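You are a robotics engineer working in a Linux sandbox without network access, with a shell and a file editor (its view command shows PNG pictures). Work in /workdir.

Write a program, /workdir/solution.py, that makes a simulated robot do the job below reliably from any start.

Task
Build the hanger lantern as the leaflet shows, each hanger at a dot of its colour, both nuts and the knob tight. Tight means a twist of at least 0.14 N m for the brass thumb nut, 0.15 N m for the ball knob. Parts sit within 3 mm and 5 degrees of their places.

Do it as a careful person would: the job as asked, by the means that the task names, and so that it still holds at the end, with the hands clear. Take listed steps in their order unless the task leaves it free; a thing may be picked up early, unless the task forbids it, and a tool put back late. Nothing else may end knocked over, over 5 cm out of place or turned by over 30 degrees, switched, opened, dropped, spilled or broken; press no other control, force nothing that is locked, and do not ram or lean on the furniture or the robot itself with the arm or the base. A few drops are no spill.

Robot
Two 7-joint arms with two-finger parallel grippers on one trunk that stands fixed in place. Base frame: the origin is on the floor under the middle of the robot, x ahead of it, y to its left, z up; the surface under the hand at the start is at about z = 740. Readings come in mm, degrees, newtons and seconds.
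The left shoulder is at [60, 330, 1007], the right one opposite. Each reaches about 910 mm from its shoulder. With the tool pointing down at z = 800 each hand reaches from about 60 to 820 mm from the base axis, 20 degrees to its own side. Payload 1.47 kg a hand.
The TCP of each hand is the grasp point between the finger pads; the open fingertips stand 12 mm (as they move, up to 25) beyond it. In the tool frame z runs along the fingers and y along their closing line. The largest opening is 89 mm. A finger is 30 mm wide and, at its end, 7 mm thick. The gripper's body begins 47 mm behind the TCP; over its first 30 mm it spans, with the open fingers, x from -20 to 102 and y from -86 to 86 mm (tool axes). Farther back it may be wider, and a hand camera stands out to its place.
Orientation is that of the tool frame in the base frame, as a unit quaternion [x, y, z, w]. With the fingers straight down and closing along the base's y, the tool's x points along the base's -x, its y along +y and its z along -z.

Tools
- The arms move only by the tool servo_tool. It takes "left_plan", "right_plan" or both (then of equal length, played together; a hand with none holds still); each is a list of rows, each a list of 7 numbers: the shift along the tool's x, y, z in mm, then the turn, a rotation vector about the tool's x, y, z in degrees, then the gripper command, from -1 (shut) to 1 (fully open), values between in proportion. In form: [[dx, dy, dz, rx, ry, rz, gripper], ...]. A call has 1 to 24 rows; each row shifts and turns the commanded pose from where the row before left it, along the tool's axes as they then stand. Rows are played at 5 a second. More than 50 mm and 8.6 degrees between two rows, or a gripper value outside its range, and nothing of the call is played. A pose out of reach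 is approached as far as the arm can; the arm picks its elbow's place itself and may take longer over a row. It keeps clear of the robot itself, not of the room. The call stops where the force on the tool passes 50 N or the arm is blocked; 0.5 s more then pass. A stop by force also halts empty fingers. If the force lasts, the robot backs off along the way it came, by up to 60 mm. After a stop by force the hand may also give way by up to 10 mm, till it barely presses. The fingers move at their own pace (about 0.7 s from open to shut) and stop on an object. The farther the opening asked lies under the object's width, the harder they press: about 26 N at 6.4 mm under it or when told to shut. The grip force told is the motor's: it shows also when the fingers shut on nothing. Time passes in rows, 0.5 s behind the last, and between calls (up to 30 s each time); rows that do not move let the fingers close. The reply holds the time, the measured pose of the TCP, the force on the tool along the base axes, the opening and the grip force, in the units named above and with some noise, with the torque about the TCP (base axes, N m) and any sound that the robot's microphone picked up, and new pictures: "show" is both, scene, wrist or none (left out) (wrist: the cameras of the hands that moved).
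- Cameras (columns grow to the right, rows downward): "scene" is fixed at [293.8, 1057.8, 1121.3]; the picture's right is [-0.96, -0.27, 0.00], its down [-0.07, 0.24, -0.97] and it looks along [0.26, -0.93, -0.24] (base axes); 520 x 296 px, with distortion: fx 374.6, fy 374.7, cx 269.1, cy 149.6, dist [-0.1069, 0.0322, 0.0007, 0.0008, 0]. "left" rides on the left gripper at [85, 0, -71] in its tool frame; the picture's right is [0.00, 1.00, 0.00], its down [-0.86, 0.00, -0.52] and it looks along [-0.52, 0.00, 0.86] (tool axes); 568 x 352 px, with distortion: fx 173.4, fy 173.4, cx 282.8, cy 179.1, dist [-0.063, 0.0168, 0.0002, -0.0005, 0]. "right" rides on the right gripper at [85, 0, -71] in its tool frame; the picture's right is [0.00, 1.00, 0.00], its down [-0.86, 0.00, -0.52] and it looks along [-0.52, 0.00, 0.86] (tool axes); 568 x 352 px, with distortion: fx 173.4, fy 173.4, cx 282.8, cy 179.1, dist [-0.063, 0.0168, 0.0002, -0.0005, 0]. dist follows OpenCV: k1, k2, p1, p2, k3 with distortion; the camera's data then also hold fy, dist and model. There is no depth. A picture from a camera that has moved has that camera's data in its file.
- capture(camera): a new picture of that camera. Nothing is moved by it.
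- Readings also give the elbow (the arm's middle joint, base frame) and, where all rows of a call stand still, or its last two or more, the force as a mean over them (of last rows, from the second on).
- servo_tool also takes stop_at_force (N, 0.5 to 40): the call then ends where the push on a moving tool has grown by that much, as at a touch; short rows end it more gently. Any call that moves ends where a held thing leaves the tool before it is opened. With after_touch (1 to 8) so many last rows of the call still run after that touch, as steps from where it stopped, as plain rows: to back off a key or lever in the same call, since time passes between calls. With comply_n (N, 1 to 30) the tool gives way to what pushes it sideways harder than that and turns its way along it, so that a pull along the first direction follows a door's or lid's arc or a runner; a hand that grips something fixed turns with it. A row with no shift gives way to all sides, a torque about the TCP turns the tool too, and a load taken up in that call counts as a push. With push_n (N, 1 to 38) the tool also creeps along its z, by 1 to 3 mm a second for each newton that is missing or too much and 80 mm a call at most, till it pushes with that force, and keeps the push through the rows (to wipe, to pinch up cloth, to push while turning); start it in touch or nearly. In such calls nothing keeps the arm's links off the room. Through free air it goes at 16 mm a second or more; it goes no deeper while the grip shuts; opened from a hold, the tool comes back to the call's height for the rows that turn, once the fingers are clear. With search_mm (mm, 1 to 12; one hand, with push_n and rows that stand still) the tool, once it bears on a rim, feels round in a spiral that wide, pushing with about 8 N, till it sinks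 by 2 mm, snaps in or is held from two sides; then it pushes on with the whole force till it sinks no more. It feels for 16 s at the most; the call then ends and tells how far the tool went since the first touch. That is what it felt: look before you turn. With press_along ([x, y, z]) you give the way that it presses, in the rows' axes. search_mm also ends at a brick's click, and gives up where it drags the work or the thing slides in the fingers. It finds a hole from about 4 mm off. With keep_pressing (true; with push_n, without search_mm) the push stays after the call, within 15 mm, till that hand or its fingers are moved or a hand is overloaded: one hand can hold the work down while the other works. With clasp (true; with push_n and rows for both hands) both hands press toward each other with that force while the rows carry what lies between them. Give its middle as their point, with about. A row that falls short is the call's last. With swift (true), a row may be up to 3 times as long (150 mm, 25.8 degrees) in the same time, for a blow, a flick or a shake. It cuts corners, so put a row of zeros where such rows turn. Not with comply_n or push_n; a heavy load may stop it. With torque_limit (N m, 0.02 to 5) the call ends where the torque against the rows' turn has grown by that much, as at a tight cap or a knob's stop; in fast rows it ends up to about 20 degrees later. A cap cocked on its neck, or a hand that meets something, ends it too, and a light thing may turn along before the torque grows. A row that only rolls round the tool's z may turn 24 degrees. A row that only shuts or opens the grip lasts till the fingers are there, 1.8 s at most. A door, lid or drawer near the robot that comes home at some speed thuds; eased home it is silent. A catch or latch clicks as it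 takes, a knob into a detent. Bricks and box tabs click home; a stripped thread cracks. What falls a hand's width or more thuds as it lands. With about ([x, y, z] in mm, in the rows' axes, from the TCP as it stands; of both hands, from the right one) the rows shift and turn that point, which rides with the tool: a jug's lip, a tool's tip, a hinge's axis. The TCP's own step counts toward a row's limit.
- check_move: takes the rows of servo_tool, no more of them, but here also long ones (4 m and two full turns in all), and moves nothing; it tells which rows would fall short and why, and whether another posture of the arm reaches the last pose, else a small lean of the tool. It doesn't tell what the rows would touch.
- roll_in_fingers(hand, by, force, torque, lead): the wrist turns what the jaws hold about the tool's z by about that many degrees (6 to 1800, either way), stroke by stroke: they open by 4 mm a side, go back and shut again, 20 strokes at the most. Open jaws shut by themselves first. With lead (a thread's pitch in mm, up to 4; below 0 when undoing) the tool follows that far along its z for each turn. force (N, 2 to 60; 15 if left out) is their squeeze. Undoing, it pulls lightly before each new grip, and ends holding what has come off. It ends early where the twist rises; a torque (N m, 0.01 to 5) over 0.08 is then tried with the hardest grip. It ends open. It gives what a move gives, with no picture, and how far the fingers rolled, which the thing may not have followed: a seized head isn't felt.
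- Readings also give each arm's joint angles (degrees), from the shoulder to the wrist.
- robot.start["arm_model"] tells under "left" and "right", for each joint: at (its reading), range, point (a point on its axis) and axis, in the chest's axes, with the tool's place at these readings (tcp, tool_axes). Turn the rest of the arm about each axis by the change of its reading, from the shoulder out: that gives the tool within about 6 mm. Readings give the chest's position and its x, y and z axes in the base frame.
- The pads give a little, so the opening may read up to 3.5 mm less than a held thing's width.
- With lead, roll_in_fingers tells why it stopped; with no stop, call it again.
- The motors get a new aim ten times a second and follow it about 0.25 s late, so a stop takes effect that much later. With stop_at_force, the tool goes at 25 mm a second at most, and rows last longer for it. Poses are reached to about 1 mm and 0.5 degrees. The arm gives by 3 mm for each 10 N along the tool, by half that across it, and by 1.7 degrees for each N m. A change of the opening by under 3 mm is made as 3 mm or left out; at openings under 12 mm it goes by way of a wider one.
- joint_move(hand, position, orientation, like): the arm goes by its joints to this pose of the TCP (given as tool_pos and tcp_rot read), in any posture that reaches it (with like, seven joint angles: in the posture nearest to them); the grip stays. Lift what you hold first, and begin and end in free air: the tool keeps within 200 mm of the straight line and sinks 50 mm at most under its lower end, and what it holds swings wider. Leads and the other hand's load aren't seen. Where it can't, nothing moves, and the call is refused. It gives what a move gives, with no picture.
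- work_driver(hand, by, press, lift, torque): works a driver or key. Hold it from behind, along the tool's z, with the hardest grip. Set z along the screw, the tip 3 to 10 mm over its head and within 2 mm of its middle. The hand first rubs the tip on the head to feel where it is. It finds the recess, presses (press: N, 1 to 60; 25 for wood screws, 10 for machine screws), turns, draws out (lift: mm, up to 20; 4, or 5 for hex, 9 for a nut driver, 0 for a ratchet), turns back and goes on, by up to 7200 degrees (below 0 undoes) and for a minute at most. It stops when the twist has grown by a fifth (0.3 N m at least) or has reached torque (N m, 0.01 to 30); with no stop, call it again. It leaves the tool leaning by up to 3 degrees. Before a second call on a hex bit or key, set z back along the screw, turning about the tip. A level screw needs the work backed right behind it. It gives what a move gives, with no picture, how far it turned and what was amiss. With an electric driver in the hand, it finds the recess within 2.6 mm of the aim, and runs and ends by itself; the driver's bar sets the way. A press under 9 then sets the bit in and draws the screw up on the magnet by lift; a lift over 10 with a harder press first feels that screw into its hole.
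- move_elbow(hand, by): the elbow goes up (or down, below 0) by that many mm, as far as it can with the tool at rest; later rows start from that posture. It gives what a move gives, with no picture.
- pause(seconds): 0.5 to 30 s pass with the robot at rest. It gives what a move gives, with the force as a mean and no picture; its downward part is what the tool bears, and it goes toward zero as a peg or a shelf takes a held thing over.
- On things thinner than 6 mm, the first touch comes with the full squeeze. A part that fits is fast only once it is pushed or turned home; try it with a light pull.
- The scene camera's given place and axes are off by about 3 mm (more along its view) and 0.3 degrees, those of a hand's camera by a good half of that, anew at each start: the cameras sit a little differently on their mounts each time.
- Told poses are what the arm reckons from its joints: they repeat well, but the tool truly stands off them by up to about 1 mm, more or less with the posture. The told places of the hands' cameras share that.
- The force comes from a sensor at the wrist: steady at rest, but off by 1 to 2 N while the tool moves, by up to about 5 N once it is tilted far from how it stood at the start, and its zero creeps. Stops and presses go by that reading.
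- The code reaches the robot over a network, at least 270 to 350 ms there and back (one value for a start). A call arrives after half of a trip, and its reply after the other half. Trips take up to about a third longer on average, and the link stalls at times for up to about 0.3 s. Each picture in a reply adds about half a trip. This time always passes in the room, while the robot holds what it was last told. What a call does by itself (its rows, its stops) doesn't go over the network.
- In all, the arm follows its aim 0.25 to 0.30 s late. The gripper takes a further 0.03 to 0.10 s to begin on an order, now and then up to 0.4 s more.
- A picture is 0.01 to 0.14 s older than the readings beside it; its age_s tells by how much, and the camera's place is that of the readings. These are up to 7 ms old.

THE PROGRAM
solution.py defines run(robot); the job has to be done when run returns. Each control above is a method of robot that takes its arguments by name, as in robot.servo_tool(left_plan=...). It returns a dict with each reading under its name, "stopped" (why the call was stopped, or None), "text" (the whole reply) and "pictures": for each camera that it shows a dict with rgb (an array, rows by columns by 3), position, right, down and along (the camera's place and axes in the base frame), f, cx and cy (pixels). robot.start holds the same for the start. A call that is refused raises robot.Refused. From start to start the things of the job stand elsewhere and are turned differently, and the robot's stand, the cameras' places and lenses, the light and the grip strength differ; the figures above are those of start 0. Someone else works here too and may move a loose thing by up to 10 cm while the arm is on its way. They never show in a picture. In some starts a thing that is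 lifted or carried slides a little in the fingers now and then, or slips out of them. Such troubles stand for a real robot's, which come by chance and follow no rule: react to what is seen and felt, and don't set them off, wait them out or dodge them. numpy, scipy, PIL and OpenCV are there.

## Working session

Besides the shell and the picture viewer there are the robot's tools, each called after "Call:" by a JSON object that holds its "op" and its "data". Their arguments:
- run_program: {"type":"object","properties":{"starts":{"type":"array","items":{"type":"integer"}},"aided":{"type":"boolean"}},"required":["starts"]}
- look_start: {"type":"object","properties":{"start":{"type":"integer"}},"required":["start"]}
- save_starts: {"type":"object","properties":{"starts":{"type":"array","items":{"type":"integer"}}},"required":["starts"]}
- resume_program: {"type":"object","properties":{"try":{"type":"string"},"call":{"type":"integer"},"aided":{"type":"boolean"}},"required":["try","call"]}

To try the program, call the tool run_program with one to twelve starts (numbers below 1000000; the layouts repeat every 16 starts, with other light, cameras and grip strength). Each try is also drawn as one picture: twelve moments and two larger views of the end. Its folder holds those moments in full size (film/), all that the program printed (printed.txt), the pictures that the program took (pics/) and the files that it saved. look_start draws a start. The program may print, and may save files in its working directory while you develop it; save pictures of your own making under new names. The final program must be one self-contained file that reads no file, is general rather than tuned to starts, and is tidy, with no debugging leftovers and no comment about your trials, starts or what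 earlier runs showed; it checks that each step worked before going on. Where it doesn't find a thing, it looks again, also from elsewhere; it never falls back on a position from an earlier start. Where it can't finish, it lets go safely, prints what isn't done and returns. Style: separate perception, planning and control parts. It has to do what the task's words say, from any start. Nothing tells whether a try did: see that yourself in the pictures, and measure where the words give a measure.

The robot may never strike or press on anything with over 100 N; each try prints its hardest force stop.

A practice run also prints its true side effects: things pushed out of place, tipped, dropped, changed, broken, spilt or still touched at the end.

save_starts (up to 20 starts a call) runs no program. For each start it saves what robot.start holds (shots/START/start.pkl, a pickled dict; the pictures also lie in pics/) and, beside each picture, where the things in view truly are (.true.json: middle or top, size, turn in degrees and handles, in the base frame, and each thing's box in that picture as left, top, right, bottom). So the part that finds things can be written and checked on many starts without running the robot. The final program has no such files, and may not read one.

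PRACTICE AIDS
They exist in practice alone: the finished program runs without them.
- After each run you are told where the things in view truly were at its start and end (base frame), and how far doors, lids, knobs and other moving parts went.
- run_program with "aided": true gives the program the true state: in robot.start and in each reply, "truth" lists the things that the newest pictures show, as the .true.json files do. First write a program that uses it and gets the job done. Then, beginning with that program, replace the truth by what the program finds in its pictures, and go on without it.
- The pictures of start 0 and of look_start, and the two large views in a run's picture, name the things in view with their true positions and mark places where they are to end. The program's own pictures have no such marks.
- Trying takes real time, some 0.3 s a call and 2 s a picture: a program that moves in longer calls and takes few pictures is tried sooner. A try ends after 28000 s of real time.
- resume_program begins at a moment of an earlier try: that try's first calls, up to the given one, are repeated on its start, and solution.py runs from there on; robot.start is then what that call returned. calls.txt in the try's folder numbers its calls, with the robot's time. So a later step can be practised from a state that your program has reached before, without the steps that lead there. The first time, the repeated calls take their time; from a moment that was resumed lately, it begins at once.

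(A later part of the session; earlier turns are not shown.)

```bash
cd /workdir && wc -l src/* && cat src/10_geometry.py src/20_solids.py src/25_parts.py
```

```text
  107 src/10_geometry.py
  111 src/20_solids.py
  109 src/25_parts.py
   94 src/27_kinds.py
  184 src/30_vision.py
   71 src/32_find.py
   76 src/40_kin.py
   72 src/42_bench.py
  231 src/50_plan.py
 1055 total
"""Builds the hanger lantern: candle, sleeve, beads, disc, nuts, hangers, lid and knob.

Lengths are in mm, angles in degrees, forces in N, all in the robot's base frame unless said otherwise.
"""
import copy
import heapq
from dataclasses import dataclass, field, replace

import cv2
import numpy as np
from scipy.ndimage import gaussian_filter1d, maximum_filter
from scipy.optimize import least_squares
from scipy.spatial.transform import Rotation


class Trouble(Exception):
    """A step did not go as it should."""


class Slipped(Trouble):
    """The held part has left the fingers."""


# ======================================================================================================
# Geometry
# ======================================================================================================

X, Y, Z = np.eye(3)


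def rot(axis, degrees):
    return Rotation.from_rotvec(np.asarray(axis, float) * np.radians(degrees)).as_matrix()


def rotvec(matrix):
    return Rotation.from_matrix(matrix).as_rotvec(degrees=True)


def heading(azimuth):
    return np.array([np.cos(np.radians(azimuth)), np.sin(np.radians(azimuth)), 0.0])


def azimuth_of(vector):
    return float(np.degrees(np.arctan2(vector[1], vector[0])))


def wrap(angle, period=360.0):
    return (angle + period / 2) % period - period / 2


def unit(vectors):
    return vectors / (np.linalg.norm(vectors, axis=-1, keepdims=True) + 1e-12)


def flat(vector):
    return np.asarray(vector, float) * [1, 1, 0]


def pointing(axis):
    """The least turn that takes z to the axis."""
    return rot(unit(np.cross(Z, axis) + 1e-9 * X), np.degrees(np.arccos(np.clip(axis[2], -1, 1))))


def lean(azimuth, tilt):
    """Tool axes with the fingers down, tilted toward the azimuth, and the camera on that side."""
    return rot(Z, azimuth) @ rot(Y, -tilt) @ np.diag([1.0, -1.0, -1.0])


@dataclass(frozen=True, eq=False)
class Pose:
    p: np.ndarray
    R: np.ndarray = field(default_factory=lambda: np.eye(3))

    def __matmul__(self, other):
        if isinstance(other, Pose):
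            return Pose(self.p + self.R @ other.p, self.R @ other.R)
        return np.asarray(other, float) @ self.R.T + self.p

    def __add__(self, shift):
        return Pose(self.p + shift, self.R)

    def __sub__(self, shift):
        return Pose(self.p - shift, self.R)

    @property
    def inv(self):
        return Pose(-self.R.T @ self.p, self.R.T)

    @property
    def yaw(self):
        return azimuth_of(self.R[:, 0])

    @property
    def tilt(self):
        return float(np.degrees(np.arccos(np.clip(self.R[2, 2], -1, 1))))

    def turned(self, matrix, about):
        return Pose(about + matrix @ (self.p - about), matrix @ self.R)

    def toward(self, other, share):
        turn = rotvec(self.R.T @ other.R)
        return Pose(self.p + share * (other.p - self.p), self.R @ rot(turn, share))


def upright(position, yaw=0.0):
    return Pose(np.asarray(position, float), rot(Z, yaw))



@dataclass(frozen=True, eq=False)
class Solid:
    """A box, or a cylinder along z, given by its middle and half its size."""

    pose: Pose
    half: np.ndarray
    round: bool = False

    def at(self, pose):
        return replace(self, pose=pose @ self.pose)

    def distance(self, points):
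        local = np.abs(self.pose.inv @ points)
        if self.round:
            local[..., 0], local[..., 1] = np.hypot(local[..., 0], local[..., 1]), -1e3
        over = local - self.half
        return np.linalg.norm(np.maximum(over, 0), axis=-1) + np.minimum(over.max(-1), 0)

    def hides(self, eye, points, grown):
        """Whether the solid, grown by so much, stands between the eye and each of the points."""
        origin, half = self.pose.inv @ eye, self.half + grown
        ray = (points - eye) @ self.pose.R + 1e-9
        low, high = np.sort([(-half - origin) / ray, (half - origin) / ray], axis=0)
        enter, leave = np.maximum(low.max(-1), 0), np.minimum(high.min(-1), 1)
        if self.round:
            square = (ray[..., :2] ** 2).sum(-1)
            nearest = -(ray[..., :2] @ origin[:2]) / square
            chord = np.sqrt(np.maximum(nearest ** 2 - (origin[:2] @ origin[:2] - half[0] ** 2) / square, 0))
            enter, leave = np.maximum(enter, nearest - chord), np.minimum(leave, nearest + chord)
        return enter < leave

    def skin(self, step):
        """Points on the surface, no farther apart than the step."""
        grid = np.stack(np.meshgrid(*[np.linspace(-1, 1, int(np.ceil(2 * h / step)) + 1) for h in self.half]), -1)
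        grid = grid[np.abs(grid).max(-1) == 1]
        if self.round:
            grid[:, :2] = unit(grid[:, :2]) * np.abs(grid[:, :2]).max(-1, keepdims=True)
        return self.pose @ (grid * self.half)


def box(xs, ys, zs):
    low, high = np.sort([xs, ys, zs], axis=1).T
    return Solid(Pose((low + high) / 2), (high - low) / 2)


def drum(radius, low, high, at=(0, 0)):
    return Solid(upright([*at, (low + high) / 2]), np.array([radius, radius, (high - low) / 2]), True)


def ring(radius, z, at=(0, 0), step=4.0):
    """Edge marks round a level circle. A mark is a point and the edge's direction there."""
    angles = np.linspace(0, 2 * np.pi, int(np.clip(2 * np.pi * radius / step, 10, 64)), endpoint=False)
    out = np.stack([np.cos(angles), np.sin(angles), 0 * angles], -1)
    return np.stack([radius * out + [*at, z], np.cross(Z, out)], 1)


def lines(*corners, step=4.0):
    """Edge marks along straight lines from corner to corner."""
    marks = []
    for a, b in zip(np.array(corners[:-1], float), np.array(corners[1:], float)):
        count = int(np.clip(np.linalg.norm(b - a) / step, 1, 10))
        marks += [(a + (b - a) * (i + 1) / (count + 1), unit(b - a)) for i in range(count)]
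    return np.array(marks)


def carried(marks, pose):
    return np.stack([pose @ marks[:, 0], marks[:, 1] @ pose.R.T], 1)


@dataclass(frozen=True, eq=False)
class Shape:
    """What a thing looks like and the room it takes, in its own frame.

    Sharp edges are listed. The flanks of posts, the rims of balls (radius, height, from and to which height) and
    the mouths of a bore (radius, height, facing up or down) follow from where the eye is.
    """

    edges: tuple = ()
    posts: tuple = ()
    balls: tuple = ()
    mouths: tuple = ()
    bulk: tuple = ()

    @property
    def solids(self):
        return [*self.posts, *self.bulk]

    def outline(self, eye):
        """The edge marks that the thing itself doesn't hide from the eye."""
        marks = list(self.edges)
        for post in self.posts:
            away = flat(eye - post.pose.p)
            share = post.half[0] / (np.linalg.norm(away) + 1e-9)
            for side in (-1, 1) if share < 0.7 else ():
                flank = post.pose.p + post.half[0] * heading(azimuth_of(away) + side * np.degrees(np.arccos(share)))
                marks.append(lines(flank - post.half[2] * Z, flank + post.half[2] * Z))
        for radius, z, (low, high) in self.balls:
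            toward = unit(eye - z * Z)
            share = radius / np.linalg.norm(eye - z * Z)
            facing = Pose(z * Z + share * radius * toward, pointing(toward))
            rim = carried(ring(radius * np.sqrt(1 - share ** 2), 0, step=2.5), facing)
            marks.append(rim[(rim[:, 0, 2] > low) & (rim[:, 0, 2] < high)])
        marks += [ring(radius, z, step=1.5) for radius, z, way in self.mouths if way * unit(eye - z * Z)[2] > 0.25]
        marks = np.concatenate(marks)
        return marks[~hidden(eye, marks[:, 0], self.solids, -0.4)]


def hidden(eye, points, solids, grown):
    return np.any([np.zeros(points.shape[:-1], bool)] + [solid.hides(eye, points, grown) for solid in solids], 0)


# ======================================================================================================
# The kit and the gripper. A part's origin is the middle of its underside.
# ======================================================================================================

STATIONS = 22.5 + 45 * np.arange(8)
POST_PLACES = (-46.0, 46.0)
BASE_TOP, POST_TOP, ROD_TIP = 28.0, 206.0, 242.0
DISC_SEAT, DISC_TOP, HUB_TOP, STUD_TIP = 222.0, 8.6, 34.0, 66.0
HANGER_RADIUS, HANGER_SEAT, HANGER_LENGTH = 67.5, 4.0, 250.0
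DOT_RADIUS = 82.1
CANDLE_SEAT, SLEEVE_SEAT, LID_SEAT, KNOB_SEAT = 16.0, 22.0, 244.0, 278.0
NECK, NECK_WIDTH = np.array([60.0, 0, 124]), 9.6
PITCH, THREAD_LEAD_IN = 1.0, 3.0


def round_about(marks):
    return np.concatenate([carried(marks, upright(0 * Z, angle)) for angle in STATIONS])


def hanger_shape():
    def mirrored(points):
        return points + [(x, HANGER_LENGTH - z) for x, z in points[::-1]]

    def on_faces(points):
        return [lines(*[(x, y, z) for x, z in points], step=8) for y in (-4.8, 4.8)]

    def strut(a, b):
        a, b = np.insert(a, 1, 0.0), np.insert(b, 1, 0.0)
        return Solid(Pose((a + b) / 2, pointing(unit(b - a))), np.array([5, 4.8, np.linalg.norm(b - a) / 2]))

    edges = on_faces(mirrored([(7.7, 2), (7.7, 24), (46.2, 87.5), (58, 101), (73.5, 112), (81, 119.5), (82.8, 124.9)]))
    edges += on_faces(mirrored([(-0.3, 35), (54, 124.9)]))
    bulk = [box((54, 73), (-4.8, 4.8), (112, 138)), box((73, 82.5), (-4.8, 4.8), (120, 130))]
    for end, inward in ((0, 1), (HANGER_LENGTH, -1)):
        edges += on_faces([(-7.7, end + 2 * inward), (-7.7, end + 31 * inward)])
        edges.append(lines(*[(6.2 * x, 4.6 * y, end + 0.5 * inward)
                             for x, y in ((-1, -1), (1, -1), (1, 1), (-1, 1), (-1, -1))], step=2))
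        bulk += [box((-7.7, 7.7), (-4.8, 4.8), (end + inward, end + 32 * inward)),
                 strut((3.8, end + 29 * inward), (59.0, end + 120 * inward))]
    return Shape(tuple(edges), (drum(3.3, 32, 218, at=(-4.5, 0)),), bulk=tuple(bulk))


BASE = Shape(
    (ring(89, BASE_TOP), ring(30.1, BASE_TOP), round_about(ring(4.8, BASE_TOP, at=(DOT_RADIUS, 0))),
     round_about(lines(*[(x, y, BASE_TOP) for x, y in ((75, -5.3), (59.6, -5.3), (59.6, 5.3), (75, 5.3))])),
     *[ring(5.9, POST_TOP, at=(0, y)) for y in POST_PLACES], *[ring(1.8, ROD_TIP, at=(0, y)) for y in POST_PLACES]),
    (*[drum(5.9, BASE_TOP, POST_TOP, at=(0, y)) for y in POST_PLACES],
     *[drum(2.6, POST_TOP, ROD_TIP - 1, at=(0, y)) for y in POST_PLACES]),
    bulk=(drum(89, 0, BASE_TOP),))
CANDLE = Shape((ring(22.3, 100), ring(19, 100), ring(22.3, 0)), (drum(22.3, 0, 100),), bulk=(drum(4, 100, 114),))
SLEEVE = Shape((ring(29.1, 135), ring(26.7, 135), ring(29.1, 0)), (drum(29.1, 0, 135),))
BEAD = Shape(balls=((10.6, 8, (-1.5, 17.5)),), mouths=((3.3, 16, 1), (3.3, 0, -1)),
             bulk=(drum(6.5, 0, 16), drum(9.5, 5, 11)))
NUT = Shape((ring(9.4, 11.6, step=2.5), ring(9.7, 1, step=2.5)), (drum(9.7, 1, 11.4),), mouths=((3.1, 12, 1),))
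DISC = Shape(
    (round_about(lines(*[(x, y, DISC_TOP) for x, y in (
        (70.1, -29), (74.5, -7.3), (70.5, -5.6), (58.5, -5.6), (58.5, 5.6), (70.5, 5.6), (74.5, 7.3), (70.1, 29))],
        step=6)), ring(12, HUB_TOP), ring(12, DISC_TOP), ring(1.9, STUD_TIP)),
    (drum(12, DISC_TOP, HUB_TOP), drum(2.6, HUB_TOP, STUD_TIP - 1)), bulk=(drum(75, 0, DISC_TOP),))
DISC_HOLES = Shape(tuple(ring(3.5, DISC_TOP, at=(0, y)) for y in POST_PLACES), bulk=DISC.posts)
HANGER = hanger_shape()
LID = Shape((ring(79.5, 13.6), ring(67.6, 13.6), ring(83.7, 0.4), ring(15.3, 33), ring(3.1, 33)),
            (drum(15.3, 15, 33),), bulk=(drum(79, 2, 13.6), drum(83.5, 0, 1)))
KNOB = Shape(balls=((13.6, 19, (9, 40)),), bulk=(drum(6, 0, 30), drum(11, 11, 27)))

# What stands round the jig, in the frame of the base as it is found.
TABLE_LEVEL = -9.0
JIG = [box((91, 105), (-52, 52), (0, 16)).at(upright(0 * Z, yaw)) for yaw in (0, 90, 180, 270)]
RAILS = [box((x - 6, x + 6), (268, 430), (0, 8)) for x in (-135, -65)]
RACK = box((-22, 22), (-36, 36), (-HANGER_SEAT, 24))
TABLE = box((-225, 700), (-700, 900), (-70, TABLE_LEVEL))
BOARD = box((-190, 160), (-450, 440), (TABLE_LEVEL, 0))
LEAFLET = box((0, 170), (110, 550), (0, 340)).at(Pose(np.array([215, 0, TABLE_LEVEL]), rot(Y, 30)))
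SHELVES = box((-900, -200), (-900, -595), (-700, 1200))
PARTS_AREA, RACKS_AREA = box((-250, 210), (30, 540), (0, 140)), box((-210, 110), (-440, -190), (0, 258))

# A hand's camera in the tool frame.
MOUNT = Pose(np.array([85.05, 0, -70.3]), rot(Y, -31.16) @ rot(Z, 90))
FULLY_OPEN = 89.0


def fingertip(gap):
    """How far the fingertips stand beyond the TCP."""
    return np.sqrt(55 ** 2 - (gap / 2 - 9) ** 2) - 30.0


def gripper(gap):
    """The gripper in the tool frame: fingers first, the camera's housing last."""
    tip, inner = fingertip(gap), gap / 2
    solids = []
    for side in (-1, 1):
        solids += [box((-15.5, 15.5), side * (inner + np.array([0, 7.3])), (tip - 42, tip)),
                   box((-8, 8), side * (inner + np.array([7, 14.3])), (tip - 42, tip - 11)),
                   box((-12, 12), side * (inner + np.array([5, 24])), (tip - 60, tip - 38)),
                   box((-12, 12), (side * 10, side * (52 + 0.38 * gap)), (-70, tip - 55))]
    return solids + [box((-20, 38), (-52, 52), (-150, -47)), box((-55, -20), (-17, 17), (-117, -80)),
                     box((-38, 38), (-38, 38), (-170, -90)), box((38, 90), (-13, 13), (-130, -85)),
                     box((72, 102), (-13, 13), (-95, -62))]


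def finger_shape(side, opened):
    """The edges of one finger that a hand's camera sees. The origin is the middle of the pad's end."""
    strokes = [((15.65, 2.5, -1.9), (15.65, 6.3, -1.9)), ((15.65, 6.85, -3), (15.65, 6.85, -14)),
               ((7.6, 9, -11), (7.6, 13, -11)), ((7.6, 13.85, -12), (7.6, 13.85, -29))]
    if opened:
        strokes += [((13, 0, -0.3), (-13, 0, -0.3)), ((-15.65, 0, -5), (-15.65, 0, -35))]
    return Shape(tuple(lines(*np.array(stroke) * [1, side, 1], step=1.5) for stroke in strokes))
```

```bash
cd /workdir && cat src/27_kinds.py src/30_vision.py
```

```text
@dataclass(frozen=True, eq=False)
class Look:
    """How a kind of part is told in pictures."""

    shape: Shape
    paint: str
    spots: np.ndarray                     # points of the part that show its paint
    lies: tuple = (upright(0 * Z),)       # the ways it may rest, over the board's level
    sketch: Shape = None                  # an outline that all these have in common, on the first one's level
    doubt: tuple = (3, 3, 3, 0.01, 0.01, 0.01)
    key: Shape = None                     # edges that tell its turn where the outline doesn't


def lying(azimuth, height, middle):
    """A part on its side, with the point that far along its axis at the height."""
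    axes = rot(Z, azimuth) @ rot(Y, 90)
    return Pose(height * Z - axes @ (middle * Z), axes)


BASE_LOOK = Look(BASE, "wood", ring(45, BASE_TOP)[:, 0], tuple(upright(0 * Z, yaw) for yaw in range(0, 180, 5)),
                 Shape((ring(89, BASE_TOP), ring(30.1, BASE_TOP))), (3, 3, 3, 0.01, 0.01, 3))
CANDLE_LOOK = Look(CANDLE, "pale", ring(14, 94)[:, 0])
SLEEVE_LOOK = Look(SLEEVE, "pale", ring(27, 130)[:, 0])
BEAD_LOOK = Look(BEAD, "wood", ring(6, 12)[:, 0],
                 tuple(pose + level * Z for level in (0, TABLE_LEVEL)
                       for pose in (upright(0 * Z), *[lying(azimuth, 10.5, 8) for azimuth in range(0, 180, 20)])),
                 Shape(balls=((10.5, 5, (-20, 20)),)))
NUT_LOOK = Look(NUT, "brass", ring(6.5, 11)[:, 0])
DISC_LOOK = Look(DISC, "wood", ring(35, DISC_TOP)[:, 0],
                 tuple(Pose(7 * Z, slope @ rot(Z, yaw)) for yaw in (0, 11, 22, 34)
                       for slope in (np.eye(3), *[rot(heading(azimuth), 11) for azimuth in range(0, 360, 60)])),
                 Shape((ring(75, DISC_TOP, step=9), ring(12, HUB_TOP), ring(12, DISC_TOP)), DISC.posts),
                 (3, 3, 5, 5, 5, 6), DISC_HOLES)
LID_LOOK = Look(LID, "pale", ring(45, 14)[:, 0], doubt=(3, 3, 3, 2, 2, 0.01))
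KNOB_LOOK = Look(KNOB, "teal", ring(6, 24)[:, 0])
HANGER_LOOKS = [Look(HANGER, paint, lines((0, 0, 250), (0, 0, 222), (40, 0, 160), step=12)[:, 0],
                     (upright(HANGER_SEAT * Z),), doubt=(3, 3, 2, 1.2, 1.2, 3)) for paint in ("yellow", "teal")]

OPEN_BY, LIFT, PAD = 15.0, 38.0, 15.65
SPANNER_GAP, SPANNER_TRAIL, SPANNER_SLACK = 74.0, 33.0, 12.0
ALL_ROUND = tuple(range(0, 360, 15))


@dataclass(frozen=True, eq=False)
class Kind:
    """How a kind of part is taken and set in its seat."""

    name: str
    look: Look
    count: int
    width: float                          # what the fingers read on it
    floor: float                          # how low on it the fingertips go
    entry: float                          # how far over its seat it meets what guides it in
    stops: tuple                          # where to look on the way in: behind, to the right of and over the seat
    leans: tuple = (0, 5, 10, 16, 24, 35)
    sides: tuple = ALL_ROUND              # the azimuths at which it can be gripped
    turns: tuple = ALL_ROUND              # the turns with which it fits its seat
    aheads: tuple = (8,)                  # how far past its axis leaning fingers may go
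    clear: float = 45.0                   # how far back along the fingers the hand is clear of it
    release: float = 6.0                  # how much the fingers open to let it go
    shy: float = 0.0                      # how far the hand moves to its right meanwhile
    reversible: float = 0.0               # its height, if either end may be up
    torque: float = 0.0                   # what makes it tight, if it has a thread

    @property
    def shape(self):
        return self.look.shape

    @property
    def rest(self):
        """How far over its seat it comes to rest when it is set down."""
        return self.entry - THREAD_LEAD_IN if self.torque else 0.0

    def grip(self, azimuth, tilt, ahead=8):
        """The tool's pose in the part's frame."""
        axes = lean(azimuth, tilt)
        tip = np.clip(0.4 * tilt, -8, ahead) * heading(azimuth) + (self.floor + PAD * abs(axes[2, 0])) * Z
        return Pose(tip - fingertip(self.width) * axes[:, 2], axes)


CANDLES = Kind("candle", CANDLE_LOOK, 1, 44.7, 45, 12, ((80, 0, 26), (0, 0, 18)), (45, 55, 38), aheads=(-1,),
               clear=65, release=5)
SLEEVES = Kind("sleeve", SLEEVE_LOOK, 1, 57.7, 96, 6, ((80, 0, 120), (0, 0, 120), (0, 0, 13)), (78, 70, 85), aheads=(2,),
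               clear=65, release=4, reversible=135)
BEADS = Kind("bead", BEAD_LOOK, 2, 20.6, 2, 36, ((0, 0, 54), (0, 0, 41)), reversible=16)
DISCS = Kind("disc", DISC_LOOK, 1, 24.1, 11, 20, ((100, 0, 36), (0, 0, 25)), turns=(0, 180), clear=65)
NUTS = Kind("nut", NUT_LOOK, 2, 19.9, 2, 11.4, ((0, 0, 30), (0, 0, 16)), reversible=12, torque=0.14)
YELLOWS, TEALS = (Kind(f"{look.paint} hanger", look, 4, 15.9, 228.6, 24, ((0, 60, LIFT), (0, 22, 31), (0, 0, 30)),
                       (20, 26, 14, 32), (90,), (0,), aheads=(7, -3), clear=40, release=4.5, shy=2) for look in HANGER_LOOKS)
LIDS = Kind("lid", LID_LOOK, 1, 31.9, 17, 32, ((105, 0, 56), (0, 0, 51), (0, 0, 47)))
KNOBS = Kind("knob", KNOB_LOOK, 1, 27.0, 11, 10, ((0, 0, 28), (0, 0, 15)), torque=0.15)
LOOSE_KINDS, HANGER_KINDS = (SLEEVES, CANDLES, LIDS, DISCS, KNOBS, NUTS, BEADS), (YELLOWS, TEALS)


# ======================================================================================================
# Perception
# ======================================================================================================

@dataclass(frozen=True, eq=False)
class Lens:
    """How a camera truly sits against its told place."""

    seat: Pose = upright(0 * Z)


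def camera_pose(picture):
    left, _, right = np.linalg.svd(np.array([picture[axis] for axis in ("right", "down", "along")], float).T)
    return Pose(np.array(picture["position"], float), left @ right)


def sample(image, pixels):
    pixels = pixels.astype(np.float32)
    return cv2.remap(image, pixels[..., 0], pixels[..., 1], cv2.INTER_LINEAR)


class View:
    """A hand camera's picture, with the tool's pose and the fingers' opening at that moment."""

    def __init__(self, picture, lens, mount, gap):
        self.picture, self.lens, self.gap = picture, lens, gap
        self.told = camera_pose(picture)
        self.tool = self.told @ mount.inv
        self.rgb = np.asarray(picture["rgb"], np.float32)[..., :3]
        self.light = 255 * (self.rgb / 255) ** 2.2
        self.grain = self._grain()
        self.free = self._free()

    @property
    def pose(self):
        return self.told @ self.lens.seat

    def through(self, lens):
        view = copy.copy(self)
        view.lens = lens
        return view

    def project(self, points):
        local = self.pose.inv @ points
        x, y = np.moveaxis(np.clip(local[..., :2] / np.maximum(local[..., 2:], 1e-3), -3, 3), -1, 0)
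        k1, k2, p1, p2, k3 = self.picture["dist"]
        r2 = x * x + y * y
        gain = 1 + r2 * (k1 + r2 * (k2 + r2 * k3))
        u = x * gain + 2 * p1 * x * y + p2 * (r2 + 2 * x * x)
        v = y * gain + 2 * p2 * x * y + p1 * (r2 + 2 * y * y)
        return np.stack([self.picture["f"] * u + self.picture["cx"], self.picture["fy"] * v + self.picture["cy"]], -1)

    def _grain(self):
        """The direction of the edge at each pixel, as a doubled angle, with a length of 1 where it is sharp."""
        level = cv2.GaussianBlur(200 * np.log(self.rgb + 40), (0, 0), 0.6)
        du, dv = (cv2.Scharr(level, cv2.CV_32F, *order, scale=1 / 32) for order in ((1, 0), (0, 1)))
        uu, vv, uv = (du * du).sum(-1), (dv * dv).sum(-1), (du * dv).sum(-1)
        angle = np.arctan2(2 * uv, uu - vv) / 2
        pixels, aside = np.dstack(np.indices(uu.shape)[::-1]), 2.5 * np.dstack([np.cos(angle), np.sin(angle)])
        shading = np.minimum(sample(uu + vv, pixels + aside), sample(uu + vv, pixels - aside))
        return np.dstack([uu - vv, 2 * uv]) / (uu + vv + 4 * shading + 7.0 ** 2)[..., None]

    def _free(self):
        """1 where the picture shows more than the gripper and its own border."""
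        free = np.zeros(self.rgb.shape[:2], np.float32)
        free[4:-4, 4:-4] = 1
        for solid in gripper(self.gap)[:9]:
            points = self.tool @ solid.skin(20)
            points = points[(self.pose.inv @ points)[:, 2] > 15]
            cv2.fillConvexPoly(free, cv2.convexHull(self.project(points).round().astype(np.int32)), 0)
        return free

    def unhidden(self, marks, others):
        solids = [solid.at(self.tool) for solid in gripper(self.gap)[:9]]
        inside = np.abs(self.project(marks[:, 0]) / self.rgb.shape[1::-1] - 0.5).max(-1) < 0.485
        return inside & ~hidden(self.pose.p, marks[:, 0], solids, 1.2) & ~hidden(self.pose.p, marks[:, 0], others, 0.3)

    def across(self, points, directions):
        """Where edge marks fall in the picture, and the unit vectors across them."""
        pixels = self.project(points)
        return pixels, unit(self.project(points + 0.1 * directions) - pixels)[..., ::-1] * [1, -1]

    def agreement(self, pixels, normals, grain):
        doubled = np.stack([normals[..., 0] ** 2 - normals[..., 1] ** 2, 2 * normals.prod(-1)], -1)
        return (sample(grain, pixels) * doubled).sum(-1)

    def snap(self, marks, reach):
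        """The picture's edge nearest to each mark: its pixel, the direction across it, and how clear it is."""
        pixels, normals = self.across(marks[:, 0], marks[:, 1])
        steps = np.arange(-reach - 2, reach + 2.1, 0.25)
        line = pixels[:, None] + steps[:, None] * normals[:, None]
        profile = np.mean([sample(self.light, line + shift * normals[:, None, ::-1] * [1, -1])
                           for shift in (-0.7, 0, 0.7)], 0)
        slope = 4 * np.linalg.norm(gaussian_filter1d(profile, 2.4, axis=1, order=1), axis=-1)
        slope /= 2.2 * (profile.mean((1, 2))[:, None] / 255 + 0.01) ** 0.545
        peaks = np.sqrt(slope) * np.exp(-0.5 * (steps / reach) ** 2) * (np.abs(steps) <= reach)
        peaks *= (slope >= np.roll(slope, 1, 1)) & (slope >= np.roll(slope, -1, 1))
        rows, best = np.arange(len(marks)), np.clip(peaks.argmax(1), 1, len(steps) - 2)
        before, top, after = (slope[rows, best + i] for i in (-1, 0, 1))
        offsets = steps[best] + 0.25 * np.clip((before - after) / (2 * (before - 2 * top + after) - 1e-9), -1, 1)
        found = pixels + offsets[:, None] * normals
        aligned = self.agreement(found[None], normals[None], self.grain)[0] > 0.1
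        return found, normals, (peaks[rows, best] > 0) * aligned * np.clip((top - 2.5) / 8, 0, 1)

    def colours(self, points):
        if not len(points):
            return np.zeros((0, 3))
        pixels = self.project(points)[None]
        return sample(self.rgb, pixels)[0][sample(self.free, pixels)[0] > 0.99]


def visible(view, shape, pose, others=()):
    """The shape's edge marks, in its own frame, that the view can show."""
    marks = shape.outline(pose.inv @ view.pose.p)
    return marks if others is None else marks[view.unhidden(carried(marks, pose), others)]


def nudged(pose, change):
    """The pose shifted by the first three numbers and turned about its origin by the next three."""
    return Pose(pose.p + change[:3], rot(change[3:6], 1) @ pose.R)


def adjust(scene, doubt, reaches):
    """The numbers, each near zero within its doubt, that lay scene(numbers) best on the pictures' edges.

    A scene is a list of (view, shape, pose, solids in the way); None for the last leaves out the gripper too.
    """
    doubt = np.asarray(doubt, float)
    scaled = np.zeros(len(doubt))
    for reach in reaches:
        matches = []
        for view, shape, pose, others in scene(scaled * doubt):
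            marks = visible(view, shape, pose, others)
            matches.append((marks[:, 0], *view.snap(carried(marks, pose), reach)) if len(marks) else None)

        def misfit(trial):
            off = np.concatenate([np.zeros(0)] + [
                ((view.project(pose @ match[0]) - match[1]) * match[2]).sum(-1) * np.sqrt(match[3])
                for (view, _, pose, _), match in zip(scene(trial * doubt), matches) if match])
            soft = 0.2 * reach
            return np.r_[np.sign(off) * soft * np.sqrt(np.log1p((off / soft) ** 2)) / 0.4, trial]

        scaled = least_squares(misfit, scaled, max_nfev=12).x
    return scaled * doubt


def fit(views, shape, guess, doubt, others=(), reaches=(4, 3, 2, 1.5)):
    """The pose near the guess at which the shape lies on the pictures' edges."""
    return nudged(guess, adjust(lambda change: [(view, shape, nudged(guess, change), others) for view in views],
                                doubt, reaches))


def support(views, shape, pose, others=()):
    """How much of the shape's outline the pictures show at this pose, from about 0 to 1."""
    total, count = 0.0, 12
    for view in views:
        marks = carried(visible(view, shape, pose, others), pose)
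        if len(marks):
            total += view.agreement(*view.across(marks[None, :, 0], marks[None, :, 1]), view.grain).sum()
            count += len(marks)
    return total / count


def scan(views, shape, pose, span, step, blur, tile=24):
    """The places round the pose, on its level and best first, where the pictures show the shape's outline."""
    count = tile * np.ceil(2 * np.broadcast_to(span, 2) / (tile * step)).astype(int)
    shifts = step * np.stack(np.meshgrid(*[np.arange(n) - (n - 1) / 2 for n in count], [0], indexing="ij"), -1)[:, :, 0]
    total, weight = np.zeros((2, *count))
    for view in views:
        grain = cv2.GaussianBlur(view.grain, (0, 0), blur) * view.free[..., None]
        for i, j in np.ndindex(*count // tile):
            part = np.s_[i * tile:(i + 1) * tile, j * tile:(j + 1) * tile]
            middle = shifts[part].mean((0, 1))
            marks = carried(visible(view, shape, pose + middle, None), pose)
            marks = marks[np.unique(np.linspace(0, len(marks) - 1, 70).astype(int))]
            normals = view.across(marks[:, 0] + middle, marks[:, 1])[1]
            pixels = view.project(marks[:, 0] + shifts[part].reshape(-1, 1, 3))
            total[part] += view.agreement(pixels, normals, grain).mean(-1).reshape(tile, tile)
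            weight[part] += sample(view.free, pixels).mean(-1).reshape(tile, tile)
    score = total / (weight + 0.4)
    peaks = np.argwhere((score == maximum_filter(score, int(16 / step))) & (score > 0.05))
    return sorted([(score[i, j], pose + shifts[i, j]) for i, j in peaks], key=lambda peak: -peak[0])
```

```bash
cd /workdir && cat src/32_find.py src/40_kin.py src/42_bench.py
```

```text
def calibrate(views, base):
    """A camera's true seat, from views of the fingers and of the base. Also gives the base's pose."""
    openings = sorted({round(view.gap / 8) for view in views})
    fingers = {(side, opened): finger_shape(side, opened) for side in (-1, 1) for opened in (False, True)}

    def scene(numbers):
        lens, place, things = Lens(nudged(upright(0 * Z), numbers)), nudged(base, numbers[6:12]), []
        for view, sag in zip(views, numbers[12 + len(openings):].reshape(-1, 3)):
            view = view.through(lens)
            inner = (view.gap / 2 + 0.45 if view.gap > 3 else -0.7) + numbers[12 + openings.index(round(view.gap / 8))]
            things.append((view, BASE, place + sag, ()))
            things += [(view, fingers[side, view.gap > 20], view.tool @ upright([0, side * inner, fingertip(view.gap)]),
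                        None) for side in (-1, 1)]
        return things

    doubt = [1.7, 1.7, 2.5, 0.2, 0.2, 0.2, 4, 4, 4, 0.05, 0.05, 2] + [0.2] * len(openings) + [0.5] * 3 * len(views)
    numbers = adjust(scene, doubt, (6, 4, 3, 2, 1.5))
    return Lens(nudged(upright(0 * Z), numbers)), nudged(base, numbers[6:12])


LIKELY, CERTAIN = 0.3, 0.45
PAINTS = {"wood": ((0.17, -0.29), (0.25, -0.35), (0.33, -0.6), (0.25, -0.22)), "pale": ((0.02, -0.08),),
          "yellow": ((0.0, -0.33), (0.04, -0.55), (0.15, -0.85), (0.3, -1.3)), "teal": ((-0.35, -0.04), (-1.2, 0.0))}


def paint_share(views, points, paint, others=()):
    """The share of the points that show the paint. Brass is yellow, or white where it glares."""
    colours = np.concatenate([view.colours(points[~hidden(view.pose.p, points, others, 1)]) for view in views]) + 8
    tints = np.log(colours[:, [0, 2]] / colours[:, [1]])
    distances = [np.linalg.norm(tints[:, None] - samples, axis=-1).min(1) for samples in PAINTS.values()]
    names = np.array(list(PAINTS))[np.argmin(distances, 0)]
    shown = (names == "yellow") | (colours.min(1) > 235) if paint == "brass" else names == paint
    return shown.sum() / (len(shown) + 1)


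def likeness(views, look, pose, others=()):
    """How surely the pictures show the part at this pose, from 0 to 1."""
    painted = paint_share(views, pose @ look.spots, look.paint, others)
    return support(views, look.shape, pose, others) * min(1.0, 2 * painted)


def settle(views, look, place, others=()):
    """The part's pose near a place on the board's level, in the way of resting that fits best."""
    guesses = [look.lies[0] + place]
    if len(look.lies) > 1:
        tries = [scan(views, look.shape, lie + place, 12, 1.5, 0.6, tile=16)[:1] for lie in look.lies]
        guesses = [pose for _, pose in tries[0] + sorted(sum(tries[1:], []), key=lambda peak: -peak[0])[:3]] or guesses
    poses = [fit(views, look.shape, guess, look.doubt, others) for guess in guesses]
    best = max(poses, key=lambda pose: support(views, look.shape, pose, others))
    turned = [best @ upright(0 * Z, yaw) for yaw in (0, 45, 90, 135)]
    return max(turned, key=lambda pose: support(views, look.key, pose)) if look.key else best


def search(views, look, middle, span, count=1, others=()):
    """Up to so many poses of the part in an area round the middle, the surest first."""
    level = look.lies[0].p
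    peaks = scan(views, look.sketch or look.shape, upright(middle + level), span, 3, 1.2)
    found = []
    for _, peak in peaks[:60]:
        heart = peak @ look.spots.mean(0)
        taken = [*others, *[solid.at(pose) for _, pose in found for solid in look.shape.solids]]
        if (all(solid.distance(heart) > 7 for solid in taken)
                and paint_share(views, peak @ look.spots, look.paint, others) > 0.3):
            pose = settle(views, look, peak.p - level, others)
            apart = all(solid.distance(pose @ look.spots.mean(0)) > 7 for solid in taken)
            found.append((apart * likeness(views, look, pose, others), pose))
        if len(found) > count + 2 or sum(score > CERTAIN for score, _ in found) >= count:
            break
    return sorted([pair for pair in found if pair[0] > LIKELY], key=lambda pair: -pair[0])[:count]


# ======================================================================================================
# Planning
# ======================================================================================================

class Kinematics:
    """One arm's joints. All methods take any number of leading axes."""

    STRAIGHT, GIRTH = 23.0, 60.0
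    SEEDS = np.array([[0, 10, 0, 100, *wrist] for wrist in
                      ((0, 60, 0), (-90, 60, 110), (90, 60, -110), (0, -50, 0), (60, -70, -40), (-60, -70, 40))], float)

    def __init__(self, start, side):
        model = start["arm_model"][side]
        chest = Pose(np.array(start["chest position"], float), np.array(start["chest axes"], float).T)
        self.zero = np.array(model["at"], float)
        self.limits = np.array(model["range"], float)
        self.points = chest @ model["point"]
        self.axes = unit(np.array(model["axis"]) @ chest.R.T)
        self.tool = chest @ Pose(np.array(model["tcp"], float), np.array(model["tool_axes"], float).T)
        self.cross = np.cross(np.eye(3), self.axes[:, None])
        self.shoulder = self.points[0]

    def forward(self, q):
        """Tool position and axes, and a point on each joint's axis with its direction."""
        angles = np.radians(q - self.zero)[..., None, None]
        turns = np.eye(3) + np.sin(angles) * self.cross + (1 - np.cos(angles)) * (self.cross @ self.cross)
        turn, shift = np.broadcast_to(np.eye(3), q.shape[:-1] + (3, 3)), np.zeros(3)
        points, axes = [], []
        for joint in range(7):
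            points.append(turn @ self.points[joint] + shift)
            axes.append(turn @ self.axes[joint])
            turn = turn @ turns[..., joint, :, :]
            shift = points[-1] - turn @ self.points[joint]
        return turn @ self.tool.p + shift, turn @ self.tool.R, np.stack(points, -2), np.stack(axes, -2)

    def pose(self, q):
        return Pose(*self.forward(np.asarray(q, float))[:2])

    def inverse(self, position, axes, seed, rounds=30):
        """Joint angles near the seed, with its upper-arm roll, and whether they reach the pose."""
        q = np.array(seed, float)
        for _ in range(rounds):
            at, facing, points, joints = self.forward(q)
            twist = rotvec((axes @ facing.swapaxes(-1, -2)).reshape(-1, 3, 3)).reshape(at.shape)
            error = np.concatenate([position - at, 200 * np.radians(twist)], -1)
            jacobian = np.concatenate([np.cross(joints, at[..., None, :] - points), 200 * joints], -1)
            jacobian[..., 2, :] = 0
            normal = jacobian.swapaxes(-1, -2) @ jacobian + 9 * np.eye(6)
            step = np.degrees(jacobian @ np.linalg.solve(normal, error[..., None]))[..., 0]
            q += step * np.minimum(1, 25 / (np.abs(step).max(-1, keepdims=True) + 1e-9))
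            q[..., 3] = np.maximum(q[..., 3], self.STRAIGHT + 1)
        q[..., [4, 6]] = wrap(q[..., [4, 6]])
        return q, np.linalg.norm(error, axis=-1) < 0.5

    def postures(self, position, axes):
        """Elbow-up joint angles for each of the wrist's ways of reaching the poses."""
        seeds = np.broadcast_to(self.SEEDS, position.shape[:-1] + self.SEEDS.shape).copy()
        wrist = position - 247 * axes[..., 2] - self.shoulder
        seeds[..., 0] = self.axes[0, 2] * np.degrees(np.arctan2(wrist[..., 1], wrist[..., 0]))[..., None]
        return self.inverse(position[..., None, :], axes[..., None, :, :], seeds)

    def room(self, q):
        """How far the joints are from their ends, a stretched elbow and a straight wrist."""
        ends = np.minimum(q - self.limits[:, 0], self.limits[:, 1] - q).min(-1)
        return np.minimum.reduce([ends, q[..., 3] - self.STRAIGHT, np.abs(q[..., 5]) + 5])

    def links(self, q):
        """The middles of balls that cover the arm from the shoulder to the flange."""
        _, facing, points, axes = self.forward(q)
        shoulder, top, elbow, wrist, flange = (points[..., joint, :] for joint in (1, 2, 3, 4, 6))
        corner = wrist + axes[..., 4, :] * ((elbow - wrist) * axes[..., 4, :]).sum(-1, keepdims=True)
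        forearm = [corner + share * (wrist - corner) for share in np.linspace(0, 1, 7)]
        return np.stack([(shoulder + top) / 2, top, elbow, elbow - 65 * axes[..., 3, :], *forearm,
                         flange - 55 * facing[..., 2]], -2)


@dataclass(eq=False)
class Piece:
    """One part. Once it is fitted it has a seat, which is a pose in the lantern's frame."""

    kind: Kind
    pose: Pose
    seat: Pose = None

    @property
    def solids(self):
        return [solid.at(self.pose) for solid in self.kind.shape.solids]

    @property
    def heart(self):
        return self.pose @ self.kind.look.spots.mean(0)

    def grips(self, tilt, ahead):
        """Pairs of its pose, with either end up if it lies on its side, and the tool's pose in that frame."""
        kind = self.kind
        if self.pose.tilt < 45:
            return [(self.pose, kind.grip(side, tilt, ahead)) for side in kind.sides]
        ends = [self.pose] + [self.pose @ Pose(kind.reversible * Z, rot(X, 180))] * bool(kind.reversible)
        middle = (kind.floor + 6) * Z
        return [(end, end.inv @ upright(end @ middle - middle, azimuth_of(end.R[:, 2])) @ kind.grip(side, way * tilt))
                for end in ends for side in (0, 180) for way in (1, -1)]


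class Bench:
    """What is known of where things are."""

    def __init__(self, site):
        self.site = self.lantern = site
        self.play = upright(0 * Z)
        self.pieces, self.racks, self.parked = [], [], {}
        self.unseen = [box((-450, 350), (-600, 600), (0, 258))]

    def loose(self, *kinds):
        return [piece for piece in self.pieces if not piece.seat and piece.kind in kinds]

    def fitted(self, *kinds):
        return [piece for piece in self.pieces if piece.seat and piece.kind in kinds]

    def place_of(self, kind, seat):
        """Where a seat is. What rides on the disc or leans in its slots shares the disc's play."""
        low, high, slot = self.lantern @ seat, self.lantern @ self.play @ seat, DISC_SEAT * Z
        if kind in HANGER_KINDS:
            return low.turned(rot(np.cross(Z, high @ slot - low @ slot) / DISC_SEAT, np.degrees(1)), low.p)
        return high if kind in (DISCS, LIDS, KNOBS) else low

    def set_lantern(self, lantern, play):
        self.lantern, self.play = lantern, play
        for piece in self.pieces:
            if piece.seat:
                piece.pose = self.place_of(piece.kind, piece.seat)

    def built(self, but=()):
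        fitted = [solid for piece in self.pieces if piece.seat and piece not in but for solid in piece.solids]
        return fitted + [solid.at(self.lantern) for solid in BASE.solids if BASE not in but]

    def around(self, but=()):
        loose = [solid for piece in self.pieces if not piece.seat and piece not in but for solid in piece.solids]
        return loose + self.racks + [solid.at(self.site) for solid in JIG + RAILS]

    def things(self, but=()):
        return self.built(but) + self.around(but)

    def obstacles(self, arm, but=()):
        """All that is in an arm's way, with the other arm where it rests."""
        room = [solid.at(self.site) for solid in (TABLE, BOARD, LEAFLET, SHELVES, *self.unseen)]
        return self.things(but) + room + sum((body for other, body in self.parked.items() if other is not arm), [])
```

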